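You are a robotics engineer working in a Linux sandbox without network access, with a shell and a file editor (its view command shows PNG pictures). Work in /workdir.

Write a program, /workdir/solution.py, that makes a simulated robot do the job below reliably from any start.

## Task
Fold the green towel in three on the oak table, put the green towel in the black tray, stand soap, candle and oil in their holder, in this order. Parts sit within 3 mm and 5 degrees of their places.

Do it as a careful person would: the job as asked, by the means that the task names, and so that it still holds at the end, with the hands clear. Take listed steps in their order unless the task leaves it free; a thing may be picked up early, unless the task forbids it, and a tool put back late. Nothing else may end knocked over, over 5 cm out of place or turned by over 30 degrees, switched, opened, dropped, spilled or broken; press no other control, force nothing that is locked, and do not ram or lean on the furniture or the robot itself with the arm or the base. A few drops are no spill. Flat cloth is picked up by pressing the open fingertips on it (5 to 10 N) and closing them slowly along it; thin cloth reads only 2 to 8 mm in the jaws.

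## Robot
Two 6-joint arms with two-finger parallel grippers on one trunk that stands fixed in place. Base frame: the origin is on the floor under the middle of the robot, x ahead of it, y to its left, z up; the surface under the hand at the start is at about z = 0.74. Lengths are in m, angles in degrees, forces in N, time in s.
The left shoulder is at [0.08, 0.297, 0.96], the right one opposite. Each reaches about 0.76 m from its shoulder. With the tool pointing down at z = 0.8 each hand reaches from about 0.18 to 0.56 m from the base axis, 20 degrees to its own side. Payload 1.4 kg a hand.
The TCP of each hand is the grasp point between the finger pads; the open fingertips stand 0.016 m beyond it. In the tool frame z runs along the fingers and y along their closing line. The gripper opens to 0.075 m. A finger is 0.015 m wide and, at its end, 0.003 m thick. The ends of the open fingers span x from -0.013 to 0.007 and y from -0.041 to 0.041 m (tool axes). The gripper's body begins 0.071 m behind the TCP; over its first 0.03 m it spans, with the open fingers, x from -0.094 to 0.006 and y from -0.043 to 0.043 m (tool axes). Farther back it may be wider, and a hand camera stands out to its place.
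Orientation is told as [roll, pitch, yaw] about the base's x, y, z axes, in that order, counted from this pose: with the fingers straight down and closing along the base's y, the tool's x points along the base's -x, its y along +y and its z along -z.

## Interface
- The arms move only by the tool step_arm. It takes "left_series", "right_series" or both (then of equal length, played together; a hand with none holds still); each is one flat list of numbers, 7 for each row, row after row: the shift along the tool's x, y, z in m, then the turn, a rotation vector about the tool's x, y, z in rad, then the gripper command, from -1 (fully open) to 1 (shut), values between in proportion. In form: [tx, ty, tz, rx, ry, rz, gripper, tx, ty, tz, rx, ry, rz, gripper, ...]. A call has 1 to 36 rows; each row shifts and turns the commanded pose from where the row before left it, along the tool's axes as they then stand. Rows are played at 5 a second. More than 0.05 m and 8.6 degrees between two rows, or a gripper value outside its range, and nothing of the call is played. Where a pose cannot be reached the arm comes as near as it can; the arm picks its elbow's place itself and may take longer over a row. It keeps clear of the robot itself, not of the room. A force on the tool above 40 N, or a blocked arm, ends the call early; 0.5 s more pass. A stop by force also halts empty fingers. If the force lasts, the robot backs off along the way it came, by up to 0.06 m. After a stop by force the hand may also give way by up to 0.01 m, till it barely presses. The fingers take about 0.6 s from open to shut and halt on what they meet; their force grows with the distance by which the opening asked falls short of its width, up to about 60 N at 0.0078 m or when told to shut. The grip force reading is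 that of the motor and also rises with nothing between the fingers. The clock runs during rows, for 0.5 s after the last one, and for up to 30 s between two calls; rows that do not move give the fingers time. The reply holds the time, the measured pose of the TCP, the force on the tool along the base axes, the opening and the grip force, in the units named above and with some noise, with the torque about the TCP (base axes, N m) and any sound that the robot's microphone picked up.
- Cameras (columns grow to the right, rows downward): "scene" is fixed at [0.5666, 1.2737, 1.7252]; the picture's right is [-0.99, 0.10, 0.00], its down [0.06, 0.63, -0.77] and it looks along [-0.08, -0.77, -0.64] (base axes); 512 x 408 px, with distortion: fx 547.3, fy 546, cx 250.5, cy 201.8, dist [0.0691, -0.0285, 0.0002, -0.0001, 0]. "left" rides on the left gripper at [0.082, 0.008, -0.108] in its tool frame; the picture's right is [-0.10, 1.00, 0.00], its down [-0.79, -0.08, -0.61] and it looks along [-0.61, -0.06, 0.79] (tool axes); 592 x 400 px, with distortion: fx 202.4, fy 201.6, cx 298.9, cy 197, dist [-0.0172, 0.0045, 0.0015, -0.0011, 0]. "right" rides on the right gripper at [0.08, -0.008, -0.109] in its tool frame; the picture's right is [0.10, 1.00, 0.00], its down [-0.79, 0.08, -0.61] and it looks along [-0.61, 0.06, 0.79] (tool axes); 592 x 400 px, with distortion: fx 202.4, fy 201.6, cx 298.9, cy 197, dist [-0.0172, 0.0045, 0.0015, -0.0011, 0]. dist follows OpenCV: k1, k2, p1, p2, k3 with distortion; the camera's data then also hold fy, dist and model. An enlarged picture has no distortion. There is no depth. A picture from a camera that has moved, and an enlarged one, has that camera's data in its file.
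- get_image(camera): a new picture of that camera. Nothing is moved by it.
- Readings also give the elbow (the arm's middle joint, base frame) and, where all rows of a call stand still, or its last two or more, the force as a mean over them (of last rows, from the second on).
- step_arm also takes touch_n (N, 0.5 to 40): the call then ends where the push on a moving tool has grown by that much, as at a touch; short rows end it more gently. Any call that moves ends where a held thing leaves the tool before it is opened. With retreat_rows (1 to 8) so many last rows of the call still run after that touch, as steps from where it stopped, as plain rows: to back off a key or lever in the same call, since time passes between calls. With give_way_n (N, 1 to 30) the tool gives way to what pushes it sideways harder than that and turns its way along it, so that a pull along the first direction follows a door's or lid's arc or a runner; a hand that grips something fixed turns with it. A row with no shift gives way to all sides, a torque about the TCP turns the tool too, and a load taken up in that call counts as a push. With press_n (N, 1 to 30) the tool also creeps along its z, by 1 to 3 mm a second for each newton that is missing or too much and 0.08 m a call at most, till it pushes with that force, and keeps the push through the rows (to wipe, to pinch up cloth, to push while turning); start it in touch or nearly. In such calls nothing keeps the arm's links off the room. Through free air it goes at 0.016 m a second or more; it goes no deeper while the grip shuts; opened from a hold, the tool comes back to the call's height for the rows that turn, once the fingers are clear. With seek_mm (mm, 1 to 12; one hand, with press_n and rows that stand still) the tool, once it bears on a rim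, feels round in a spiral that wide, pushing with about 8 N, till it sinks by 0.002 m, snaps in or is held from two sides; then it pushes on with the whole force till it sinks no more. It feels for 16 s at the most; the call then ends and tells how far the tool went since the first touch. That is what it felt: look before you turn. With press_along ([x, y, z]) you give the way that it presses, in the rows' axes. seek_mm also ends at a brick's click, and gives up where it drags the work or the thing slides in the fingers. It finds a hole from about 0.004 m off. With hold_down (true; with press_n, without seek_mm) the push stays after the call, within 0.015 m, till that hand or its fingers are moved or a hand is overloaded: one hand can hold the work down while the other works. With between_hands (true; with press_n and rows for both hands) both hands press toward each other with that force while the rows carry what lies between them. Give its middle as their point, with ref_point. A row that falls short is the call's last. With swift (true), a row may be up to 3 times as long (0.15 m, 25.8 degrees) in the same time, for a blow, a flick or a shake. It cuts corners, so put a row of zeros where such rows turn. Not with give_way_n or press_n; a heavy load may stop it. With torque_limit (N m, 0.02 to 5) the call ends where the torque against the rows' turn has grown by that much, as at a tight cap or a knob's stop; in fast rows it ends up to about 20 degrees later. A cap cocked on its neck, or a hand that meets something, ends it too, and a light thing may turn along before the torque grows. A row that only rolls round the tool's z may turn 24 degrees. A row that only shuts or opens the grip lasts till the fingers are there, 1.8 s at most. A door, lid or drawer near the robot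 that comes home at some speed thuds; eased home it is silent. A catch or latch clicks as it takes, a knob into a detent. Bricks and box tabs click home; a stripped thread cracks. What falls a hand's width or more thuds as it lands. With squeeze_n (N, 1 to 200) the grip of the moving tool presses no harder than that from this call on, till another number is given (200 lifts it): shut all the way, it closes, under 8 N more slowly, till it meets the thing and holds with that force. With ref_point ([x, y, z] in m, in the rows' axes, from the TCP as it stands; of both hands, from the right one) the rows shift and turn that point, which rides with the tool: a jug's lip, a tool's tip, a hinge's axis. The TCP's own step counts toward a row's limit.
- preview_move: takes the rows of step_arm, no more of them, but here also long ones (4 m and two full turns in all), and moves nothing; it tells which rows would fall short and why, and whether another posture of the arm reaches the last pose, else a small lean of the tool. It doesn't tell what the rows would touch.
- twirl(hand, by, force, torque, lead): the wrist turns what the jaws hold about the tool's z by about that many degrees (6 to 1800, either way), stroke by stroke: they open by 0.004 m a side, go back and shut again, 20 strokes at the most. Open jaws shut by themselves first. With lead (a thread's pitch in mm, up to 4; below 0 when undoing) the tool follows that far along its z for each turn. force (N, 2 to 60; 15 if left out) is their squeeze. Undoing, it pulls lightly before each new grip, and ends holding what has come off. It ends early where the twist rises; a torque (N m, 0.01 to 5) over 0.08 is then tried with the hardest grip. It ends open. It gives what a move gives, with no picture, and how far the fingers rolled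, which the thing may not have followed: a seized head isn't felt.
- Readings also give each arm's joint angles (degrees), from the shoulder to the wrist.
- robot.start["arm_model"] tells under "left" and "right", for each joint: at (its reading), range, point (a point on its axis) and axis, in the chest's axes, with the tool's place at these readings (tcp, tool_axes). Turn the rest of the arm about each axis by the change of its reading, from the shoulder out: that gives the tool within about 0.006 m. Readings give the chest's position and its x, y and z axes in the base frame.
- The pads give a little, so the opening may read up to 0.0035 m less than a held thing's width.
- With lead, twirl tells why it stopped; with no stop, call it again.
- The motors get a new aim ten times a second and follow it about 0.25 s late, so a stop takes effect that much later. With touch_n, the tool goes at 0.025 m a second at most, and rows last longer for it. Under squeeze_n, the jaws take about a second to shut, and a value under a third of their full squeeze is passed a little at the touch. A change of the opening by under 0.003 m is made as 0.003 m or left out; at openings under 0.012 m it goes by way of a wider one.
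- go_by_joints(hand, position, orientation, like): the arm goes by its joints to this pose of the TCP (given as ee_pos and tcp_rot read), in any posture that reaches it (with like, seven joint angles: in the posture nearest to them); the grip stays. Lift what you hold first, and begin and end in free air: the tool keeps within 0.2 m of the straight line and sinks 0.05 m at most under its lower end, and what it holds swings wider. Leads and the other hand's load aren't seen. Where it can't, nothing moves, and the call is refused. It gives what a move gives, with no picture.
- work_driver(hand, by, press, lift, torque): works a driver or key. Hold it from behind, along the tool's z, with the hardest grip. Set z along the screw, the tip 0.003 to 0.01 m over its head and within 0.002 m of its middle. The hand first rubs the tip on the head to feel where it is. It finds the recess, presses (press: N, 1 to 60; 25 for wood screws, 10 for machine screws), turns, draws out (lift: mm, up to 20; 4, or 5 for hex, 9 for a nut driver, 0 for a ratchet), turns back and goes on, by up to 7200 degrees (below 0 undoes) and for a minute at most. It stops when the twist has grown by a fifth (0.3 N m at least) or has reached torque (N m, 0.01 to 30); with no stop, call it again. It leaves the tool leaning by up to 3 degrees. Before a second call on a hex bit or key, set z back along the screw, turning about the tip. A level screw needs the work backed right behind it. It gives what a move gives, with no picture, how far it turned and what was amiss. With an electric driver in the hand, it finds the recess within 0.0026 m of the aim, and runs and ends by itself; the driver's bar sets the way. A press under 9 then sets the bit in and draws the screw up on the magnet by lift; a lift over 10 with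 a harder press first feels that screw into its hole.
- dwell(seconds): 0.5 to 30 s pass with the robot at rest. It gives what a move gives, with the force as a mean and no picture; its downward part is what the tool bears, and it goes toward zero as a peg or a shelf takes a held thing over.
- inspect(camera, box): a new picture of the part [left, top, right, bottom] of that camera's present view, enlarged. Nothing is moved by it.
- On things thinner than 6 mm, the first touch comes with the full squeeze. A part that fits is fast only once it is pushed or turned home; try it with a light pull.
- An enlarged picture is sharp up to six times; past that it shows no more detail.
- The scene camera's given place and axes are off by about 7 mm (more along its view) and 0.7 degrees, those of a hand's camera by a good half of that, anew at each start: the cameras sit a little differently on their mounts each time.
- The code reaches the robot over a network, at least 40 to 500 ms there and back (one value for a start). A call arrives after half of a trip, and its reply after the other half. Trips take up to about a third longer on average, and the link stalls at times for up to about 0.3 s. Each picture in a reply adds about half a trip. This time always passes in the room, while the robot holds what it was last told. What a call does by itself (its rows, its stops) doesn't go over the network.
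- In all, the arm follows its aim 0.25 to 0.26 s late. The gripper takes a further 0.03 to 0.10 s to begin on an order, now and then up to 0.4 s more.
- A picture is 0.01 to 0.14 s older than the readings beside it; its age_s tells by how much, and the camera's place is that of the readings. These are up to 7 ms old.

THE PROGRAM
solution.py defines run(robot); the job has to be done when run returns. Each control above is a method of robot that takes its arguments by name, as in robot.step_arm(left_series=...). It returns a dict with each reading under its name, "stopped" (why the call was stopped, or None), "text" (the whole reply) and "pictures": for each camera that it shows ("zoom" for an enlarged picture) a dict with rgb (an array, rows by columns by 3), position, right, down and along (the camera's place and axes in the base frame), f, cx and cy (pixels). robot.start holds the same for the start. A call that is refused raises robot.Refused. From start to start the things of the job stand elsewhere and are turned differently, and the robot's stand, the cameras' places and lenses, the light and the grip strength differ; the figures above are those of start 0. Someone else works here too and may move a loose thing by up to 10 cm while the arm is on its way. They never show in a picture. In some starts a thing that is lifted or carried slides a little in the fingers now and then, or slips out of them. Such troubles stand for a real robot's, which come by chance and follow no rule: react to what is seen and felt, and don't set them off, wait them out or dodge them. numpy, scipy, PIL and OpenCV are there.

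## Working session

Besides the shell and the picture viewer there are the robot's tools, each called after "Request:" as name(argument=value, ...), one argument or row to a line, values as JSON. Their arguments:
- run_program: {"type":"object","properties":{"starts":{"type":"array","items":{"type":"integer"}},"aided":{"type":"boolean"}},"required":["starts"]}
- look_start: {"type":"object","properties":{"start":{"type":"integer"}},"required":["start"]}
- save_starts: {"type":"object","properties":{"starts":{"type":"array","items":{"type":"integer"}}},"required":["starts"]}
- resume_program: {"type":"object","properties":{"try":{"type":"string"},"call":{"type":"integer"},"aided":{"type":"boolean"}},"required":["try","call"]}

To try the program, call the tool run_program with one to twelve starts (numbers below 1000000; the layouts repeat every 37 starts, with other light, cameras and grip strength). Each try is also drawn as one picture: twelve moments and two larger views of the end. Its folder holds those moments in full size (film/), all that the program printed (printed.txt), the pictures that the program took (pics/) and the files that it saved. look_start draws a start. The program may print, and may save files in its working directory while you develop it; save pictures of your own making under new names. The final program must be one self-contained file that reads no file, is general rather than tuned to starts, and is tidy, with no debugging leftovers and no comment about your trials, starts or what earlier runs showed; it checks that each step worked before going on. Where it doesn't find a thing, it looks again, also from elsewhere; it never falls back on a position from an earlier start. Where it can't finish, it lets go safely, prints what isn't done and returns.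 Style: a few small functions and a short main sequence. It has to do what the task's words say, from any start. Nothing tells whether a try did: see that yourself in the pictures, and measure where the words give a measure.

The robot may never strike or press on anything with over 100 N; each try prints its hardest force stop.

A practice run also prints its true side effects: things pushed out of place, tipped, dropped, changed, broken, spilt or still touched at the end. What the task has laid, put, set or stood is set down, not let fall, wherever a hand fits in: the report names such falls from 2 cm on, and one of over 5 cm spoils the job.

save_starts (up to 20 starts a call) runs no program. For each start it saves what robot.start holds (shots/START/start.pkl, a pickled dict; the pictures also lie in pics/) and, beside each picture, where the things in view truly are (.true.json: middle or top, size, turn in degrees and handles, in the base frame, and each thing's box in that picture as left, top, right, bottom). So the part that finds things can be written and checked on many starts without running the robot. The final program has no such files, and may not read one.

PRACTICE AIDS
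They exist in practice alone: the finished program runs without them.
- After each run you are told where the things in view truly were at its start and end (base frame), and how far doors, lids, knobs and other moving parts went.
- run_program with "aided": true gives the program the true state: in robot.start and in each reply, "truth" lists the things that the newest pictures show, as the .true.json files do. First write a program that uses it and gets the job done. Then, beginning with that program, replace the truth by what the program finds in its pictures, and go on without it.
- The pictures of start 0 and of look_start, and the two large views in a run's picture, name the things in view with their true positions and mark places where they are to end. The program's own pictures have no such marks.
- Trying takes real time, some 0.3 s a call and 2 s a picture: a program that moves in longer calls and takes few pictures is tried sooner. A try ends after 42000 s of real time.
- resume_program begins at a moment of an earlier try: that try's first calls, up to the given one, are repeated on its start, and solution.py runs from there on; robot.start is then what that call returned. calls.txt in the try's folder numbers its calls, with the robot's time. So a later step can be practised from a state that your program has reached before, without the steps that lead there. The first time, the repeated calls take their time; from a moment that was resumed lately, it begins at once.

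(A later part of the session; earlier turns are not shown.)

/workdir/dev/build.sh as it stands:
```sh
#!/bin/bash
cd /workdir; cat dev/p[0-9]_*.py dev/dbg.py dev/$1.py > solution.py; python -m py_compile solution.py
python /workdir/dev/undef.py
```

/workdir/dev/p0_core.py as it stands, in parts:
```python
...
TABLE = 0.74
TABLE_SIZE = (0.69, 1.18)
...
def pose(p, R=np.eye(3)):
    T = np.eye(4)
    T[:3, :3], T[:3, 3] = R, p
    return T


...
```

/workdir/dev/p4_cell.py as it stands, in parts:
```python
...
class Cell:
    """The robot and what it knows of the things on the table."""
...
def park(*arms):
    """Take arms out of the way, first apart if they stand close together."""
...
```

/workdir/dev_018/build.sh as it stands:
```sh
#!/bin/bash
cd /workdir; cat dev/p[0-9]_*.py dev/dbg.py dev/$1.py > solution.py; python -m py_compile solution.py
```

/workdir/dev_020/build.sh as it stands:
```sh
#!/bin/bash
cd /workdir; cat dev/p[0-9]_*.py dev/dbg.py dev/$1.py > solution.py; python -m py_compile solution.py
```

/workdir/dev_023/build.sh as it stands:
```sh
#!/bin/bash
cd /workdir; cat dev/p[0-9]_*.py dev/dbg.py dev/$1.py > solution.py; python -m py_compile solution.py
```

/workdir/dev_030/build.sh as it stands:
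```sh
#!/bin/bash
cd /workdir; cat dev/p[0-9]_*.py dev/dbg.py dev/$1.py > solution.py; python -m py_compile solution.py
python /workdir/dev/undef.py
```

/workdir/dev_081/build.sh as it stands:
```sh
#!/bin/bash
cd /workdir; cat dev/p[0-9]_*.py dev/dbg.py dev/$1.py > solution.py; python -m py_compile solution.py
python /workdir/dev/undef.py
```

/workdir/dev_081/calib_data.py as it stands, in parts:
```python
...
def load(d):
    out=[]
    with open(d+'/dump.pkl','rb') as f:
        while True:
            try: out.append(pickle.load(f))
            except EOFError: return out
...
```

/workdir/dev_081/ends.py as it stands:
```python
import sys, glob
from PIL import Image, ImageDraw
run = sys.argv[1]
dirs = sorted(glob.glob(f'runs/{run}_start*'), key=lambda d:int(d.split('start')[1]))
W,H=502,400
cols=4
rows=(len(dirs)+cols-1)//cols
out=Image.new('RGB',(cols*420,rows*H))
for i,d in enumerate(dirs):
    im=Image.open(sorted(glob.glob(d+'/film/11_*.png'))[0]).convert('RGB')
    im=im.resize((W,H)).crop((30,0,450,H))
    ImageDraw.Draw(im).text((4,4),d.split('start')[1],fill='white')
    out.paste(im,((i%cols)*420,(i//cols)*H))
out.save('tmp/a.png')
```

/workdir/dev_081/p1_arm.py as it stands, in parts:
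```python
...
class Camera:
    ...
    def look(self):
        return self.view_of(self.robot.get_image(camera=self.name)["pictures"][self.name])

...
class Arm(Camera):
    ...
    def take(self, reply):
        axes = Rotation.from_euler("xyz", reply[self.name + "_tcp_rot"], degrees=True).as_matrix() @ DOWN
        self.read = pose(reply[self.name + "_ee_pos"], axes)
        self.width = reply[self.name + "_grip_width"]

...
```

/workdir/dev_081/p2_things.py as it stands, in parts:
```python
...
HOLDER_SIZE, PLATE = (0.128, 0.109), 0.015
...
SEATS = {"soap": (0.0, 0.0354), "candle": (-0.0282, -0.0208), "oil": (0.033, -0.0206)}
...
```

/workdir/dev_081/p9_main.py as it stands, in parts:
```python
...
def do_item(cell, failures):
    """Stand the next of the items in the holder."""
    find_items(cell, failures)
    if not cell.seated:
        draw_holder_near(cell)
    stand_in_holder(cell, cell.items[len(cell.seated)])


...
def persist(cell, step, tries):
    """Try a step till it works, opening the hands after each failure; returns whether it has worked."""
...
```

```bash
cd /workdir; cat dev/p4_cell.py dev/replay.py dev/dbg.py; python dev/ends.py 082
```

```text
# ---------------------------------------------------------------- the work place

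CLEAR = TABLE + 0.13
TRUNK = rectangle(2 * DECK, DECK[2] - 0.01), np.vstack([ring(0.04, DECK[2]), ring(0.04, 1.45)])


class Cell:
    """The robot and what it knows of the things on the table."""

    def __init__(self, robot):
        self.robot = robot
        self.left, self.right = self.arms = Arm(robot, "left"), Arm(robot, "right")
        self.left.other, self.right.other = self.right, self.left
        self.scene = SceneCamera(robot)
        self.things, self.lane, self.heap = new_things(), None, np.zeros((0, 3))
        self.folded, self.homes, self.bad_holds = False, {}, []
        self.items = [self.things[name] for name in ITEMS]
        self.table, self.tray, self.holder = (self.things[name] for name in ("table", "tray", "holder"))
        self.seated = self.holder.load

    def obstacles(self, *left_out):
        return np.vstack([thing.skin for thing in self.things.values() if thing not in left_out + (self.table,)])


def way_to(arm, T):
    """Poses that lead up from the table, across above all things, and down to a pose."""
    start = arm.raised(arm.T, CLEAR)
    return [start] + [arm.eased(arm.raised(station, CLEAR)) for station in arm.arc(arm.raised(T, CLEAR), start)] + [T]


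def travel(goals, rest=0):
    move({arm: way_to(arm, T) for arm, T in goals.items()}, step=0.045, rest=rest)


def park(*arms):
    """Take arms out of the way, first apart if they stand close together."""
    if len(arms) == 2 and gap_between({arm: arm.T for arm in arms}) < 0.03:
        move({arm: [shifted(arm.T, [0, 0.035 * arm.side, 0.005])] for arm in arms})
    goals = {arm: arm.parked() for arm in arms if norm(arm.T[:3, 3] - arm.parked()[:3, 3]) > 0.03}
    if goals:
        travel(goals)


def look_down(arm, point, height=0.32):
    """Take a hand over a point of the table, or as near to that as it can, and look at the point."""
    toward = arm.bearing(point)
    for back, aside, lower in sorted(product(np.arange(-0.1, 0.4, 0.03), np.arange(0, 0.2, 0.03), (0, 0.04, 0.08, 0.12)), key=norm):
        place = at(point, TABLE + height - lower) - back * heading(toward) + [0, aside * arm.side, 0]
        T = looking_at(at(point, TABLE), place, toward)
        if arm.allows(T) and all(arm.allows(U, -20, 0.035) for U in arm.arc(T)[-5:]):
            travel({arm: T}, rest=1)
            return arm.look()
    raise Failed(f"the {arm.name} hand finds no place to look from")


def surroundings(thing, border):
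    return (thing.points[:, None] + ring(border, 0, count=8)).reshape(-1, 3)


def hidden_by_robot(cell, view):
    """The pixels of a view that the robot itself may take up."""
    image = view.hidden.astype(np.uint8)
    for part in TRUNK if view.source is cell.scene else ():
        image |= view.cover(part)
    for arm in cell.arms:
        balls = arm.balls(arm.T)[:10 if arm is view.source else None]
        for ball in balls[apply(inverse(view.T), balls[:, :3])[:, 2] > 0.1]:
            middle = np.clip(view.pixels(ball[:3]), -1e4, 1e4).astype(int).tolist()
            cv2.circle(image, middle, int(ball[3] * view.scale(ball[:3])), 1, -1)
    return image > 0


def hidden_by_items(cell, thing, view, border):
    """The pixels of a view in which items may stand before a thing."""
    hidden, eye = np.zeros_like(view.hidden), view.T[:3, 3]
    for item in cell.items:
        before = thing is cell.holder or norm(item.middle - eye) < norm(thing.middle - eye)
        if before and apply(inverse(view.T), item.middle)[2] > 0:
            hidden |= view.cover(item.points, border * view.scale(item.middle))
    return hidden


def hidden_by_load(cell, thing, view):
    """For the holder, the pixels of a view in which items stand in it or may have fallen on it."""
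    load = [item for item in cell.items if thing is cell.holder and item.T is not None and not stands(item)]
    return np.any([view.cover(item.points, 0.004 * view.scale(item.middle)) for item in load], 0)


def close_view(cell, camera, thing, border=0.03):
    """An enlarged view of a thing, without the parts that the arms or other items hide."""
    view = camera.zoom(camera.look(), surroundings(thing, border))
    view.hidden = hidden_by_robot(cell, view) | hidden_by_items(cell, thing, view, 0.003)
    return view


def spot(cell, thing, view):
    return {"tray": spot_tray, "holder": spot_holder}.get(thing.name, spot_item)(thing, view, cell.table)


def scene_views(cell, view):
    """The scene camera's view and enlarged parts of it that cover the table, each with the whole view."""
    yield view, view
    for y, x in product((0.4, 0.05, -0.35), (-0.17, 0.17)):
        yield cell.scene.zoom(view, apply(cell.table.T, rectangle((0.42, 0.46), 0.03, (x, y)))), view


def nearest_arm(cell, point):
    return min(cell.arms, key=lambda arm: norm(point - arm.shoulder))


def hand_views(cell, first):
    """Views of the whole table from the hands' cameras, beginning at a point."""
    points = apply(cell.table.T, list(product((-0.24, -0.06, 0.12), (0.35, 0.0, -0.35), [0.0])))
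    for point in [first] + sorted(points, key=lambda point: norm(point - first)):
        arm = nearest_arm(cell, point)
        park(arm.other)
        yield (look_down(arm, point),) * 2


def find(cell, thing, overview, roughly):
    """Look for a thing with the scene camera, then with the hands' cameras; returns a close view that it matches well enough."""
    before, large = thing.T, thing is cell.tray
    for part, whole in chain(scene_views(cell, overview), hand_views(cell, (cell.table if before is None else thing).middle)):
        part.hidden = hidden_by_robot(cell, part) | hidden_by_load(cell, thing, part)
        if spot(cell, thing, part):
            close = whole.source.zoom(whole, surroundings(thing, 0.04))
            behind_robot = hidden_by_robot(cell, close)
            close.hidden = behind_robot | hidden_by_load(cell, thing, close)
            share = sharpen(thing, close, 0.0 if close.source is cell.scene or close.source.errors.any() else 0.012)
            shown = sample(~behind_robot, close.pixels(thing.skin)).mean()
            log('find', thing.name, whole.source.name, round(share, 2), round(shown, 2)); dump(cell, 'find', close, thing) #D
            if (roughly or share >= LEAST_MATCH[thing.name]) and shown > (0.45 if large else 0.8):
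                park(*cell.arms)
                return close
        thing.T = before
    raise Failed(f"the {thing.name} is not to be seen")


def survey(cell, things, roughly=False):
    """Find some things, with the arms out of the way; returns a view of each."""
    park(*cell.arms)
    overview = cell.scene.look()
    return {thing: find(cell, thing, overview, roughly) for thing in things}


def survey_all(cell):
    """Find the table and all things on it; returns a view of each."""
    park(*cell.arms)
    view = cell.scene.look()
    view.hidden = hidden_by_robot(cell, view)
    cell.table.T = best_rectangle(view, cell.table, view.mask("wood") * 0.5, rad(np.arange(-60, 61, 2)), 0.012)[1]
    refine(cell.table, [view], (0.03, 0.015, 0.008))
    cell.left.wall = cell.right.wall = cell.table.T @ pose([TABLE_SIZE[0] / 2, 0, 0])
    return {cell.table: view, **survey(cell, [cell.tray, cell.holder] + cell.items)}


def tour(cell, arm):
    """Views of the things from many poses of one hand."""
    views = []
    for T in tour_poses(arm, cell.things):
        travel({arm: T}, rest=1)
        views.append(arm.look())
    park(arm)
    return views


def get_bearings(cell, failures):
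    """Find all things, and calibrate the arms and cameras on them while none of them moves."""
    for camera in (*cell.arms, cell.scene) if failures else ():
        camera.errors, cell.holder.T = 0 * camera.errors, None
    misfit = calibrate(survey_all(cell), [tour(cell, arm) for arm in cell.arms], cell.things)
    places = {thing: thing.middle for thing in [cell.tray, cell.holder] + cell.items[:2]}
    survey_all(cell)
    log("misfit", misfit, [round(1000 * norm(thing.middle - place)) for thing, place in places.items()]) #D
    if misfit > 1 or any(norm(thing.middle - place) > 0.012 for thing, place in places.items()):
        raise Failed("the cameras' views do not agree")
exec(open('/workdir/dev/off.py').read())
import os
def log(*a): print(*a)
def dump(*a): pass
def show_fit(*a): pass
def true_error(*a): pass
def park(*a): pass
def travel(*a,**k): pass
class Replay:
    def __init__(s,d):
        s.fs=sorted(glob.glob(d+'/pics/*.png'),key=lambda f:int(os.path.basename(f).split('_')[0]))
        n=d.split('start')[1]
        s.start=pickle.load(open(f'/workdir/shots/{n}/start.pkl','rb')); s.i=3
    def seek(s,n): s.i=[int(os.path.basename(f).split('_')[0]) for f in s.fs].index(n)
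    def nxt(s,key):
        f=s.fs[s.i]; s.i+=1; assert key in os.path.basename(f),(key,f); return {'pictures':{key:picture(f)}}
    def get_image(s,camera): return s.nxt(camera)
    def inspect(s,camera,box): return s.nxt('zoom')
def replay_cell(d):
    cell=Cell(Replay(d)); p=d+'/replay_cal.pkl'
    for a in cell.arms: a.read=a.parked()
    if not os.path.exists(p):
        get_bearings(cell,0)
        pickle.dump(([c.errors for c in (cell.left,cell.right,cell.scene)],{k:t.T for k,t in cell.things.items()}),open(p,'wb'))
    e,th=pickle.load(open(p,'rb'))
    for c,x in zip((cell.left,cell.right,cell.scene),e): c.errors=x
    for k,T in th.items(): cell.things[k].T=T
    cell.left.wall = cell.right.wall = cell.table.T @ pose([TABLE_SIZE[0] / 2, 0, 0])
    for a in cell.arms: a.read=a.parked()
    return cell


# ---- development harness (not part of the final program)
import sys, time, pickle, traceback, os
np.set_printoptions(precision=3, suppress=True, linewidth=220)
NAMES={'table':'oak table','tray':'black tray','holder':'stone holder','soap':'guest soap','candle':'votive candle','oil':'bath oil','towel':'green towel'}
class Spy:
    def __init__(s, robot):
        s.r, s.start, s.Refused, s.n, s.truth, s.t0 = robot, robot.start, robot.Refused, 0, {}, time.time()
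        s.note(robot.start)
    def note(s, r):
        for t in r.get('truth', []) or []: s.truth[t['name']] = t
    def __getattr__(s, name):
        def call(**kw):
            t = time.time(); r = getattr(s.r, name)(**kw); s.n += 1; s.note(r)
            if 'time' in r and 'left_ee_pos' in r:
                arms = [a for a in ('left', 'right') if a + '_series' in kw]
                extra = [l for l in r['text'].split('\n') if 'short' in l or not l.startswith(('left', 'right', 'chest', 'time', 'stopped'))]
                print('  #%d t=%.0f/%.0f' % (s.n, r['time'], time.time() - s.t0), *['%s%d %s w%.1f F%s' % (a[0].upper(), len(kw[a + '_series']) // 7, np.array(r[a + '_ee_pos']), 1000 * r[a + '_grip_width'], np.round(r[a + '_ft_force']).astype(int)) for a in arms],
                      {k: v for k, v in kw.items() if 'series' not in k} or '', (r['stopped'] or '')[:110], extra or '', [r[a + '_joint angles'] for a in arms] if 'force on' in (r['stopped'] or '') or 'blocked' in (r['stopped'] or '') or 'short by' in r['text'] else '')
            return r
        return call
def log(*a): print(' '.join(map(str, a)).replace('np.float64', '').replace('array', ''))
def save_state(cell, tag):
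    d = dict(n=cell.robot.n, read=[a.read[:3, 3] for a in cell.arms], first=cell.scene.first, errors=[c.errors for c in (cell.left, cell.right, cell.scene)], things={k: t.T for k, t in cell.things.items()},
             opening=[a.opening for a in cell.arms], start=cell.robot.start, extra=getattr(cell, 'extra', {}), lane=cell.lane, homes={t.name: T for t, T in cell.homes.items()}, seated={i.name: T for i, T in cell.seated.items()})
    pickle.dump(d, open('state_%s.pkl' % tag, 'wb')); pickle.dump(d, open('state_%s.%d.pkl' % (tag, cell.robot.n), 'wb')); print('STATE', tag, 'call', cell.robot.n)
def load_state(robot, tag):
    """Find the saved state that belongs to this resumed moment."""
    import glob
    now = robot.start
    for f in sorted(glob.glob('/workdir/runs/*/state_%s.*pkl' % tag), reverse=True):
        d = pickle.load(open(f, 'rb'))
        if 'read' not in d or max(norm(p - now[a + '_ee_pos']) for p, a in zip(d['read'], ('left', 'right'))) > 0.004: continue
        print('loaded', f)
        robot.start = d['start']; cell = Cell(robot); robot.n = d['n']
        for c, e in zip((cell.left, cell.right, cell.scene), d['errors']): c.errors = e
        for k, T in d['things'].items(): cell.things[k].T = T
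        cell.homes = {cell.things[n]: T for n, T in d.get('homes', {}).items()}
        for a, o in zip(cell.arms, d['opening']): a.take(now); a.opening = o
        cell.extra, cell.lane = d['extra'], d.get('lane'); cell.seated.update({cell.things[n]: T for n, T in d.get('seated', {}).items()})
        cell.left.wall = cell.right.wall = cell.table.T @ pose([TABLE_SIZE[0] / 2, 0, 0])
        return cell
def truth(cell, name):
    return cell.robot.truth.get(NAMES[name])
def mine(cell, p):
    """True points in the calibrated frame."""
    return apply(upright(0, cell.scene.errors[6]), p) + getattr(cell, 'extra', {}).get('gauge', 0)
def report_things(cell):
    cell.extra['gauge'] = 0
    cell.extra['gauge'] = at(np.mean([cell.things[n].T[:3, 3] - mine(cell, truth(cell, n)['centre']) for n in ('soap', 'candle')], 0), 0)
    for n, t in cell.things.items():
        k = truth(cell, n) or (cell.robot.truth.get('guest tray') if n == 'tray' else None)
        if k and t.T is not None:
            print('   ', n, ((t.T[:2, 3] - mine(cell, k.get('centre', k.get('top')))[:2]) * 1000).round(1),
                  round(wrap(np.degrees(azimuth(t.T[:3, 0]) - cell.scene.errors[6]) - k['yaw'] - (90 if n in ('table', 'tray') else 0), 360 if n == 'holder' else 180), 1))
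def img8(v): return np.ascontiguousarray((np.clip(v.rgb if hasattr(v, 'rgb') else v, 0, 1) * 255).astype(np.uint8))
SHOT = [0]
def shot(im, tag):
    SHOT[0] += 1; cv2.imwrite('dbg_%02d_%s.png' % (SHOT[0], tag), (im if getattr(im, 'dtype', 0) == np.uint8 else img8(im))[..., ::-1])
def run(robot):
    sys.stdout = open('log.txt', 'w', buffering=1)
    try: experiment(Spy(robot))
    except Exception: traceback.print_exc(file=sys.stdout); print('EXC', file=sys.stderr)
def corners(cell, tag=None, c=None, size=0.36):
    v = cell.scene.look()
    t = truth(cell, 'towel')
    k = mine(cell, np.array(t['own_corners'])) if t else np.zeros((0, 3))
    if tag:
        m = np.array(c)
        z = cell.scene.zoom(v, [m + d for d in ring(size, 0, count=8) * 0.8] + [m + [0, 0, 0.1]]); im = img8(z)
        for i, p in enumerate(z.pixels(k)): cv2.putText(im, str(i), tuple(np.clip(p, -999, 999).astype(int)), 0, 0.5, (255, 0, 0), 1)
        shot(im, tag)
    return k
def handshot(arm, tag):
    shot(img8(arm.look())[:300, 100:490].copy(), tag)
def show_plan(cell, plan, tag, marks=()):
    """Top view: robot at the bottom, its left on the left."""
    im = np.zeros((*plan.grid.shape[:2], 3), np.uint8)
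    for v in plan.views:
        px = v.pixels(plan.grid); ok = v.shows(px, 1) & (sample(hidden_by_robot(cell, v), px) < 0.5); im[ok] = img8(sample(v.rgb, px))[ok]
    cv2.drawContours(im, cv2.findContours(plan.mask.astype(np.uint8), cv2.RETR_LIST, cv2.CHAIN_APPROX_NONE)[0], -1, (0, 0, 255), 1)
    px = lambda p: tuple(int(round(a)) for a in plan.cell_of(p))
    for tip in plan.tips: cv2.line(im, px(tip.point), px(tip.point + 0.03 * tip.inward), (0, 255, 255), 1)
    for p in marks: cv2.circle(im, px(p), 7, (255, 255, 255), 1)
    t = truth(cell, 'towel')
    if t:
        for i, p in enumerate(mine(cell, np.array(t['own_corners']))): cv2.circle(im, px(p), 2, (255, 0, 0) if p[2] < 0.76 else (255, 0, 255), -1)
    im = np.ascontiguousarray(im.transpose(1, 0, 2)[::-1, ::-1])
    shot(im, tag)
    if tag in ('heap', 'trail', 'flaps', 'close'):
        with open('plans.pkl', 'ab') as f: pickle.dump(dict(tag=tag, n=SHOT[0], mid=plan.grid.mean((0, 1)), masks=np.packbits([plan.mask, plan.cream, plan.unseen, plan.wood], axis=-1), loop=plan.loop, marks=marks, hands=[a.tip for a in cell.arms], k=mine(cell, np.array(t['own_corners'])) if t else None), f)
def true_pose(cell, thing):
    k = truth(cell, thing.name)
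    if k and 'gauge' in cell.extra: return upright(mine(cell, k.get('centre', k.get('top'))), rad(k.get('yaw', 0)) + cell.scene.errors[6])
def true_error(cell, thing):
    T = true_pose(cell, thing)
    if T is not None: return np.r_[1000 * (thing.middle - T[:3, 3]), wrap(np.degrees(azimuth(thing.T[:3, 0]) - azimuth(T[:3, 0])), 180) * (thing.name in ('soap', 'holder'))].round(1)
def true_in_holder(cell, item):
    H, T = true_pose(cell, cell.holder), true_pose(cell, item)
    if T is not None:
        R = inverse(H) @ T; return item.name, (1000 * (R[:2, 3] - SEATS[item.name])).round(1), round(T[2, 3] - item.size[2] / 2 - TABLE, 4), round(wrap(np.degrees(azimuth(R[:3, 0])), 180), 1)
def show_fit(view, things, tag):
    im = img8(view); im[view.hidden] //= 2
    for t in things:
        loops = [t.outline(view)] + ([rectangle(s, PLATE + h, SEATS[n]) if not r else ring(r, PLATE + h, SEATS[n]) for n, (s, r, h) in RIMS.items()] if t.name == 'holder' else [])
        for l in loops: cv2.polylines(im, [(np.clip(view.pixels(apply(t.T, l)), -1e4, 1e4) * 16).round().astype(np.int32)], True, (0, 255, 255), 1, cv2.LINE_AA, 4)
    shot(im, tag)
def in_tray(cell):
    t = truth(cell, 'towel')
    if not t: return ''
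    F = true_pose(cell, cell.tray); F = F if F is not None else cell.tray.T @ upright(0, np.pi / 2)
    return (1000 * apply(inverse(F), mine(cell, t['centre']))[:2]).round()
def attempt(f, *a):
    try: return f(*a) or True
    except Failed as e: print('FAILED', f.__name__, e, [x.name for x in traceback.extract_tb(e.__traceback__)][1:])
def grips(cell):
    if 'truth' not in cell.robot.start: return ''
    k = corners(cell); out = []
    for a in filter(holds_cloth, cell.arms):
        d = np.linalg.norm(k - a.tip, axis=1); out.append('%s:c%d@%d' % (a.name[0], d.argmin(), 1000 * d.min()))
    return ' '.join(out)
def pack_truth(cell):
    t = truth(cell, 'towel')
    if not t: return ''
    k = mine(cell, np.array(t['own_corners'])); lo = k[np.argsort(k[:, 2])[:2]]; e = lo[0] - lo[1]; F = upright(at(lo.mean(0), TABLE), azimuth(e))
    k = apply(inverse(F), k[np.argsort(k[:, 2])]); k[:, 1] = abs(k[:, 1])
    return (1000 * k).round().astype(int).tolist(), t['lies_open'], t['top_z']
def dump(cell, tag, view, thing):
    with open('views.pkl', 'ab') as f:
        pickle.dump(dict(tag=tag, name=thing.name, jpg=cv2.imencode('.jpg', img8(view), [1, 97, cv2.IMWRITE_JPEG_SAMPLING_FACTOR, cv2.IMWRITE_JPEG_SAMPLING_FACTOR_444])[1], T=view.T, f=view.f, c=view.c, hidden=np.packbits(view.hidden), hand=getattr(view, 'hand', None), things={k: t.T for k, t in cell.things.items()}, true=true_pose(cell, thing), raw=truth(cell, thing.name)), f)
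def in_lane(cell):
    if 'truth' not in cell.robot.start: return ''
    k = apply(inverse(cell.lane), corners(cell)); k = k[np.argsort(k[:, 2])]
    k = np.vstack([p[np.argsort(-p[:, 1])] for p in (k[:2], k[2:])])
    return (1000 * k).round().astype(int).tolist()
def start_number(robot):
    p = np.array(robot.start['pictures']['scene']['position'])
    return min(map(int, os.listdir('/workdir/shots')), key=lambda n: norm(p - pickle.load(open('/workdir/shots/%d/start.pkl' % n, 'rb'))['pictures']['scene']['position']))
def quick_cell(robot):
    """A cell with the calibration of an earlier run of the same start."""
    import glob
    cell = Cell(robot); cell.extra = {}; print('START', start_number(robot))
    for f in sorted(glob.glob('/workdir/runs/*/state_cal.pkl'), reverse=True):
        try: d = pickle.load(open(f, 'rb'))
        except Exception: continue
        if 'first' in d and np.allclose(d['first'], cell.scene.first) and len(d['errors'][0]) == len(cell.left.errors):
            for c, e in zip((cell.left, cell.right, cell.scene), d['errors']): c.errors = e
            for k, T in d['things'].items(): cell.things[k].T = T
            cell.extra = d['extra']; break
    else:
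        persist(cell, get_bearings, 3)
        if 'truth' in robot.start: report_things(cell)
    cell.left.wall = cell.right.wall = cell.table.T @ pose([TABLE_SIZE[0] / 2, 0, 0]); log('TABLE', cell.table.T[:2, 3], round(np.degrees(azimuth(cell.table.T[:3, 0])), 1))
    save_state(cell, 'cal')
    return cell
def hang_shot(cell, holder, tag):
    arm = holder.other; ims = []
    for place in ([0.3, 0.28 * arm.side, holder.tip[2] - 0.17], [0.58, 0.25 * arm.side, holder.tip[2] - 0.17]):
        place = np.array(place); toward = azimuth(holder.tip - place)
        T = max((pose(place, tool(toward + rad(d), rad(t))) for d in (0, 10, -10, 20, -20) for t in (105, 95)), key=lambda T: min(arm.slack(T), 3))
        try: move({arm: arm.arc(T)}, rest=1)
        except Failed: pass
        ims.append(img8(arm.look())[:290, 170:430][::-1, ::-1])
    shot(np.ascontiguousarray(np.hstack(ims)), tag)
    log('CORNERS', tag, (1000 * (corners(cell) - holder.tip)).round().astype(int).tolist())
def tauten(cell, n=10):
    L, R = cell.arms; pulls = []; d = unit(at(L.tip - R.tip, 0)); out = []
    for i in range(n):
        r = cell.robot.step_arm(left_series=[*(L.read[:3, :3].T @ d * 0.004), 0, 0, 0, 1] + [0, 0, 0, 0, 0, 0, 1], right_series=[*(R.read[:3, :3].T @ d * -0.004), 0, 0, 0, 1] + [0, 0, 0, 0, 0, 0, 1])
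        L.take(r); R.take(r); pulls.append((np.array(r['right_ft_force']) - r['left_ft_force']) @ d / 2)
        out.append('%.3f:%.1f' % (norm(L.tip - R.tip), pulls[-1]))
        if pulls[-1] > min(pulls) + 3.5: break
    print('tauten', *out)
    return norm(L.tip - R.tip)
def corner_error(cell, p):
    t = truth(cell, 'towel')
    if not t: return ''
    k = mine(cell, np.array(t['own_corners'])); return (1000 * (p - k[np.linalg.norm(k - p, axis=1).argmin()])).round().astype(int)
```

View /workdir/tmp/a.png

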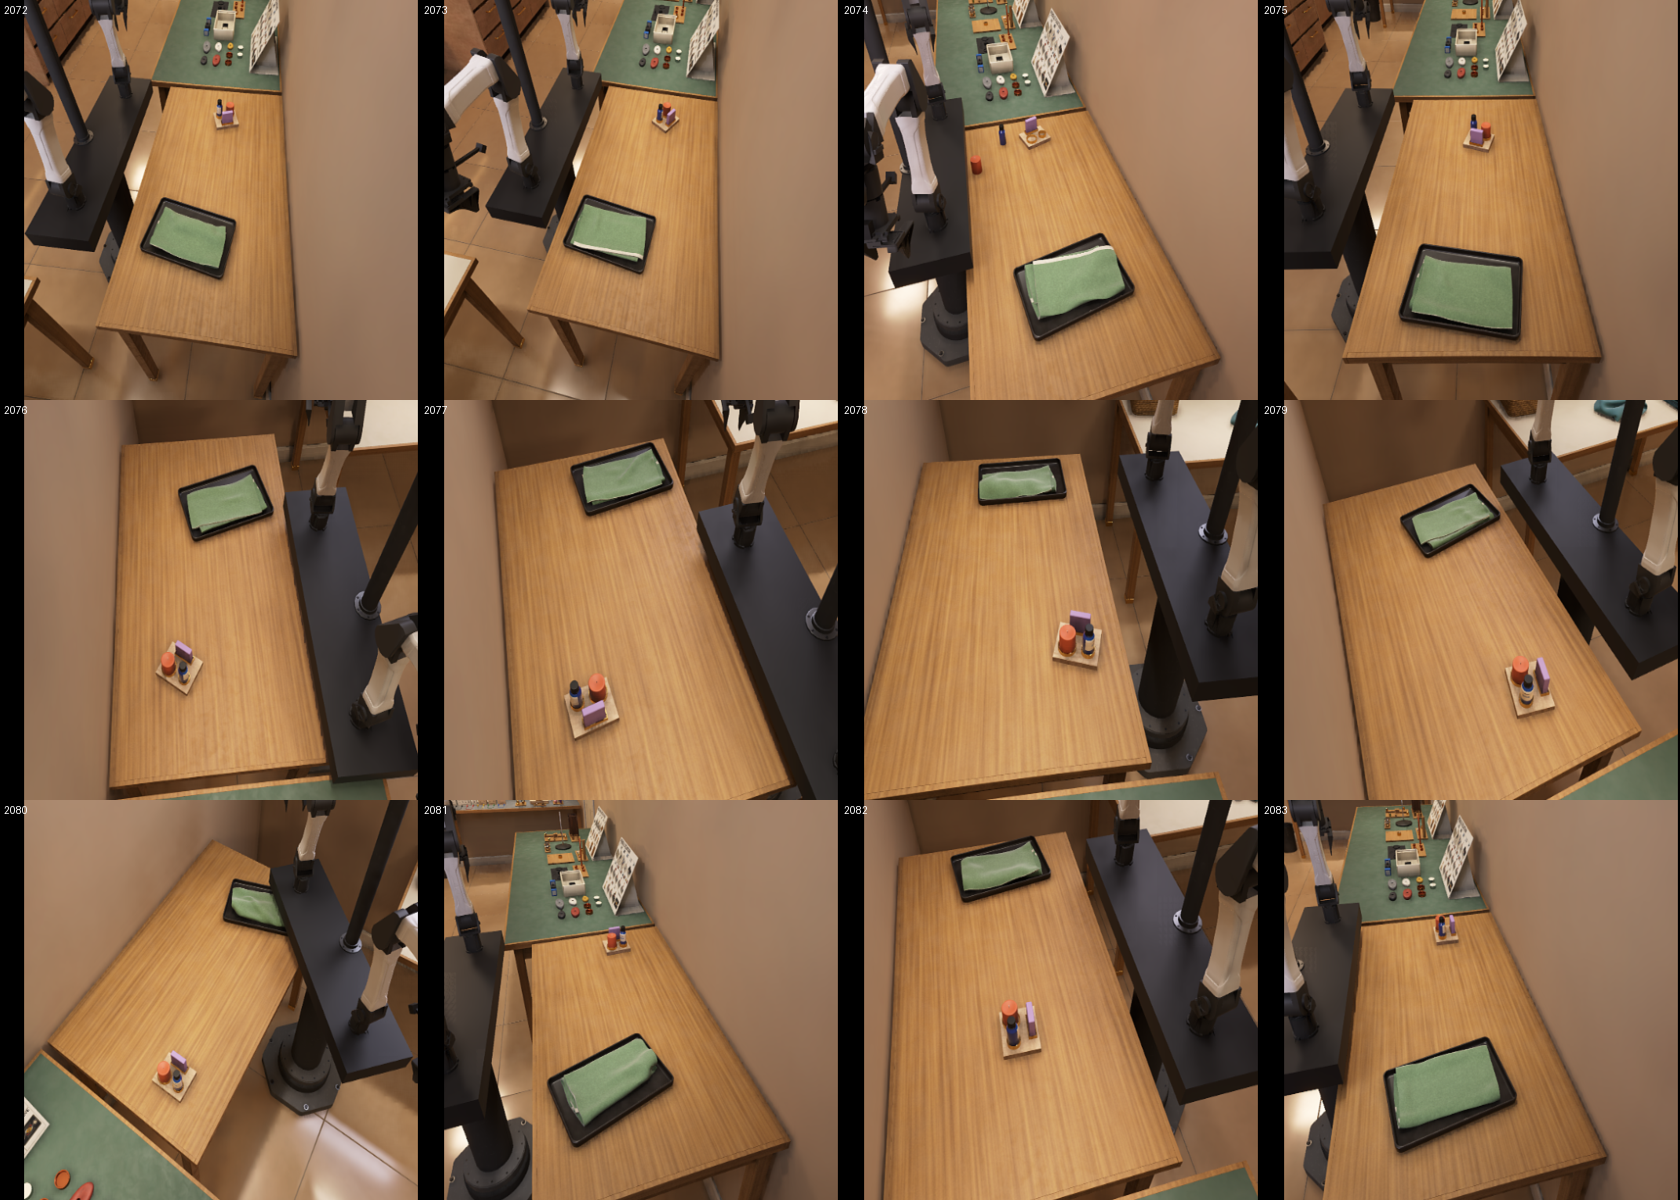

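```bash
cd /workdir; sed -n 495,540p runs/082_start2074/calls.txt | cut -c1-200; cat runs/082_start2074/printed.txt; python - <<'E'
import pickle,numpy as np
np.set_printoptions(precision=3,suppress=True)
for k,T in pickle.load(open('/workdir/tmp/s2074.pkl','rb')).items(): print(k,T[:3,3],np.degrees(np.arctan2(T[1,0],T[0,0])))
E
ls shots/2074; grep -n 'DECK' dev/p*.py
```

```text
495 972.1 s step_arm
496 972.4 s get_image
497 972.7 s inspect
498 973.1 s get_image
499 973.5 s inspect
500 977.8 s step_arm
501 978.1 s get_image
502 978.4 s get_image
503 978.8 s inspect
504 984.5 s step_arm
505 984.8 s get_image
506 986.0 s inspect
507 991.8 s step_arm
508 992.0 s get_image
509 992.4 s inspect
510 994.0 s step_arm
511 998.4 s step_arm
512 998.7 s get_image
513 999.0 s inspect
514 999.4 s get_image
515 999.7 s inspect
516 1005.2 s step_arm
517 1005.5 s get_image
518 1005.8 s get_image
519 1006.2 s inspect
520 1013.4 s step_arm
521 1013.8 s get_image
522 1014.2 s inspect
523 1014.6 s get_image
524 1015.0 s inspect
525 1019.2 s step_arm
526 1019.5 s get_image
527 1019.8 s get_image
528 1020.2 s inspect
529 1026.0 s step_arm
530 1026.2 s get_image
531 1027.4 s inspect
532 1033.2 s step_arm
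533 1033.5 s get_image
534 1033.9 s inspect
535 1035.6 s step_arm
536 1040.0 s step_arm
537 1040.3 s get_image
538 1040.6 s inspect
539 1041.0 s get_image
540 1041.4 s inspect
Trouble: the fingers close on something else or on nothing
Trouble: the towel does not lie open
Trouble: the towel's free end does not lie open
Trouble: the soap has slid in the fingers
Trouble: the candle is not where it was
Trouble: the candle is not where it was
Trouble: the candle is not where it was
Trouble: the candle is not where it was
Trouble: the candle is not where it was
Trouble: the candle is not where it was
Trouble: the candle is not where it was
Trouble: the candle is not where it was
Trouble: the candle is not where it was
Trouble: the candle is not where it was
Trouble: the candle is not where it was
Trouble: the candle is not where it was
Not done: stand the candle in the holder
Not done: stand the oil in the holder
table [ 0.506 -0.227  0.74 ] 1.329806505246511
tray [ 0.503 -0.517  0.74 ] 10.255413869712536
holder [0.503 0.225 0.74 ] 19.291313237703715
soap [0.491 0.258 0.755] 19.291313237703715
candle [0.206 0.075 0.74 ] -0.11839884249771586
oil [0.341 0.23  0.74 ] -7.413823881430359
pics
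start.pkl
dev/p1_arm.py:7:DECK, POSTS = np.array([0.17, 0.44, 0.872]), np.array([[0.06, 0.3], [0.0, 0.0], [0.06, -0.3]])
dev/p1_arm.py:169:        return (np.abs(hand) > DECK).any(1).all() and distance.cdist(hand[:, :2], POSTS).min() > 0.07
dev/p4_cell.py:6:TRUNK = rectangle(2 * DECK, DECK[2] - 0.01), np.vstack([ring(0.04, DECK[2]), ring(0.04, 1.45)])
dev/p8_items.py:15:    return (np.abs(sight) > DECK).any(1).all()
```

```bash
cd /workdir; cat > dev/x29.py <<'E'
def experiment(robot):
    now = robot.start; robot.start = pickle.load(open('/workdir/shots/2074/start.pkl', 'rb')); cell = Cell(robot); cell.extra = {}
    e, _ = pickle.load(open('/workdir/runs/082_start2074/replay_cal.pkl', 'rb'))
    for c, x in zip((cell.left, cell.right, cell.scene), e): c.errors = x
    for k, T in pickle.load(open('/workdir/tmp/s2074.pkl', 'rb')).items(): cell.things[k].T = T
    cell.lane = pose([0.45, -0.2, TABLE])
    for it in cell.items[:1]: cell.seated[it] = pose([*SEATS[it.name], PLATE])
    cell.left.wall = cell.right.wall = cell.table.T @ pose([TABLE_SIZE[0] / 2, 0, 0])
    for a in cell.arms: a.take(now)
    persist(cell, lambda cell, n: do_item(cell, n + 1), 4)
    persist(cell, do_item, 4)
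    park(*cell.arms); cell.scene.look()
E
dev/build.sh x29
```

```text
(no output)
```

Request:
resume_program(
  try="082_start2074",
  call=511,
)

```text
start 2074: the program ran to its end; ended at 1380 s after 263 calls; force stops 0; side effects: none; picture: runs/084_start2074/film.png
truly, at the start (base frame, m): green towel middle [0.449, -0.256, 0.768], its own corners [[0.366, -0.158, 0.749], [0.45, -0.19, 0.743], [0.549, -0.366, 0.745], [0.5, -0.192, 0.743]], 20% lying open; guest tray top [0.483, -0.527, 0.745], turned -81.0 degrees; stone holder middle [0.495, 0.221, 0.755], turned 19.0 degrees; guest soap middle [0.361, 0.308, 0.77], turned 167.0 degrees; votive candle middle [0.221, 0.019, 0.767], turned 157.0 degrees; bath oil middle [0.31, 0.051, 0.782], turned 117.0 degrees; black tray middle [0.483, -0.527, 0.751], turned -81.0 degrees
truly, at the end (base frame, m): green towel middle [0.489, -0.517, 0.755], its own corners [[0.653, -0.46, 0.765], [0.363, -0.437, 0.763], [0.342, -0.568, 0.755], [0.637, -0.539, 0.752]], 38% lying open; oak table top [0.485, -0.23, 0.74], turned 90.0 degrees; guest tray top [0.483, -0.527, 0.745], turned -81.0 degrees; stone holder middle [0.5, 0.214, 0.755], turned 18.0 degrees; guest soap middle [0.49, 0.248, 0.786], turned -162.0 degrees; votive candle middle [0.48, 0.185, 0.783], turned 85.0 degrees; bath oil middle [0.415, 0.205, 0.782], turned 154.0 degrees; black pebble middle [0.31, 0.631, 0.748], turned -93.0 degrees
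```

```bash
cd /workdir; grep -v '^  #' runs/084_start2074/log.txt | cut -c1-220; ls runs/084_start2074 | head -80
```

```text
find candle scene 1.0 1.0
examine candle [0. 0. 1.] None
find oil scene 0.93 1.0
examine oil [0. 0. 1.] None
find holder scene 0.93 1.0
SURVEY None
PLAN candle left tilt 10 0.046 1.75
pick 0.88 [-2.1  1.3]
load 0.2 -12
Trouble: the candle has slid in the fingers
FAILED the candle has slid in the fingers ['<lambda>', 'do_item', 'stand_in_holder']
STATE fail call 38
find candle scene 1.0 1.0
examine candle [0. 0. 1.] None
find oil scene 0.93 1.0
examine oil [0. 0. 1.] None
find holder scene 0.93 1.0
SURVEY None
PLAN candle left tilt 5 0.046 1.24
pick 0.74 [-1.8  0.6]
load 0.31 0
holder 0.79 [-0.7  2.  -0.9] left true None
tap [-0.1 -0.  19.1] [-0.1  1.4  0.8]
SEATED left 0.99 None
find oil scene 0.94 1.0
find holder scene 0.93 1.0
SURVEY None
PLAN oil left tilt 10 0.033 0.89
pick 0.8 [-0.6  2.9]
Trouble: a move was stopped: stopped in row 7 (left hand): the held thing left the tool; the commanded pose is now the measured one
FAILED a move was stopped: stopped in row 7 (left hand): the held thing left the tool; the commanded pose is now the measured one ['do_item', 'stand_in_holder', 'bring', 'move']
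STATE fail call 93
find oil scene 0.55 1.0
examine oil [0. 0. 1.] None
find holder scene 0.52 1.0
find holder scene 0.62 1.0
find holder scene 0.49 1.0
find holder scene 0.29 1.0
find holder scene 0.49 1.0
find holder scene 0.36 1.0
find holder scene 0.2 1.0
find holder left 0.19 0.86
find holder left 0.43 1.0
find holder left 0.26 1.0
find holder left 0.7 0.42
find holder right 0.57 1.0
find holder right 0.56 0.92
find holder right 0.55 1.0
find holder right 0.43 1.0
find holder right 0.39 1.0
find holder right 0.46 1.0
Trouble: the holder is not to be seen
FAILED the holder is not to be seen ['do_item', 'find_items', 'survey', 'find']
STATE fail call 149
find oil scene 0.94 1.0
examine oil [0. 0. 1.] None
find holder scene 0.52 1.0
find holder scene 0.62 1.0
find holder scene 0.49 1.0
find holder scene 0.3 1.0
find holder scene 0.49 1.0
find holder scene 0.36 1.0
find holder scene 0.21 1.0
find holder left 0.19 0.86
find holder left 0.44 1.0
find holder left 0.3 1.0
find holder left 0.72 0.51
find holder right 0.57 1.0
find holder right 0.6 0.98
find holder right 0.58 1.0
find holder right 0.43 1.0
find holder right 0.39 1.0
find holder right 0.45 1.0
Trouble: the holder is not to be seen
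FAILED the holder is not to be seen ['do_item', 'find_items', 'survey', 'find']
STATE fail call 205
find oil scene 0.94 1.0
examine oil [0. 0. 1.] None
find holder scene 0.52 1.0
find holder scene 0.63 1.0
find holder scene 0.49 1.0
find holder scene 0.28 1.0
find holder scene 0.49 1.0
find holder scene 0.36 1.0
find holder scene 0.21 1.0
find holder left 0.16 0.86
find holder left 0.32 0.79
find holder left 0.26 1.0
find holder left 0.68 0.44
find holder right 0.58 1.0
find holder right 0.29 1.0
find holder right 0.57 1.0
find holder right 0.43 1.0
find holder right 0.4 1.0
find holder right 0.51 1.0
Trouble: the holder is not to be seen
FAILED the holder is not to be seen ['do_item', 'find_items', 'survey', 'find']
STATE fail call 261
calls.txt
dbg_01_examine.png
dbg_02_examine.png
dbg_03_examine.png
dbg_04_examine.png
dbg_05_pick.png
dbg_06_held.png
dbg_07_examine.png
dbg_08_examine.png
dbg_09_examine.png
dbg_10_examine.png
dbg_11_pick.png
dbg_12_held.png
dbg_13_seat.png
dbg_14_placed.png
dbg_15_pick.png
dbg_16_examine.png
dbg_17_examine.png
dbg_18_examine.png
dbg_19_examine.png
dbg_20_examine.png
dbg_21_examine.png
film
film.png
log.txt
pics
printed.txt
solution.py
state_fail.149.pkl
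state_fail.205.pkl
state_fail.261.pkl
state_fail.38.pkl
state_fail.93.pkl
state_fail.pkl
views.pkl
```

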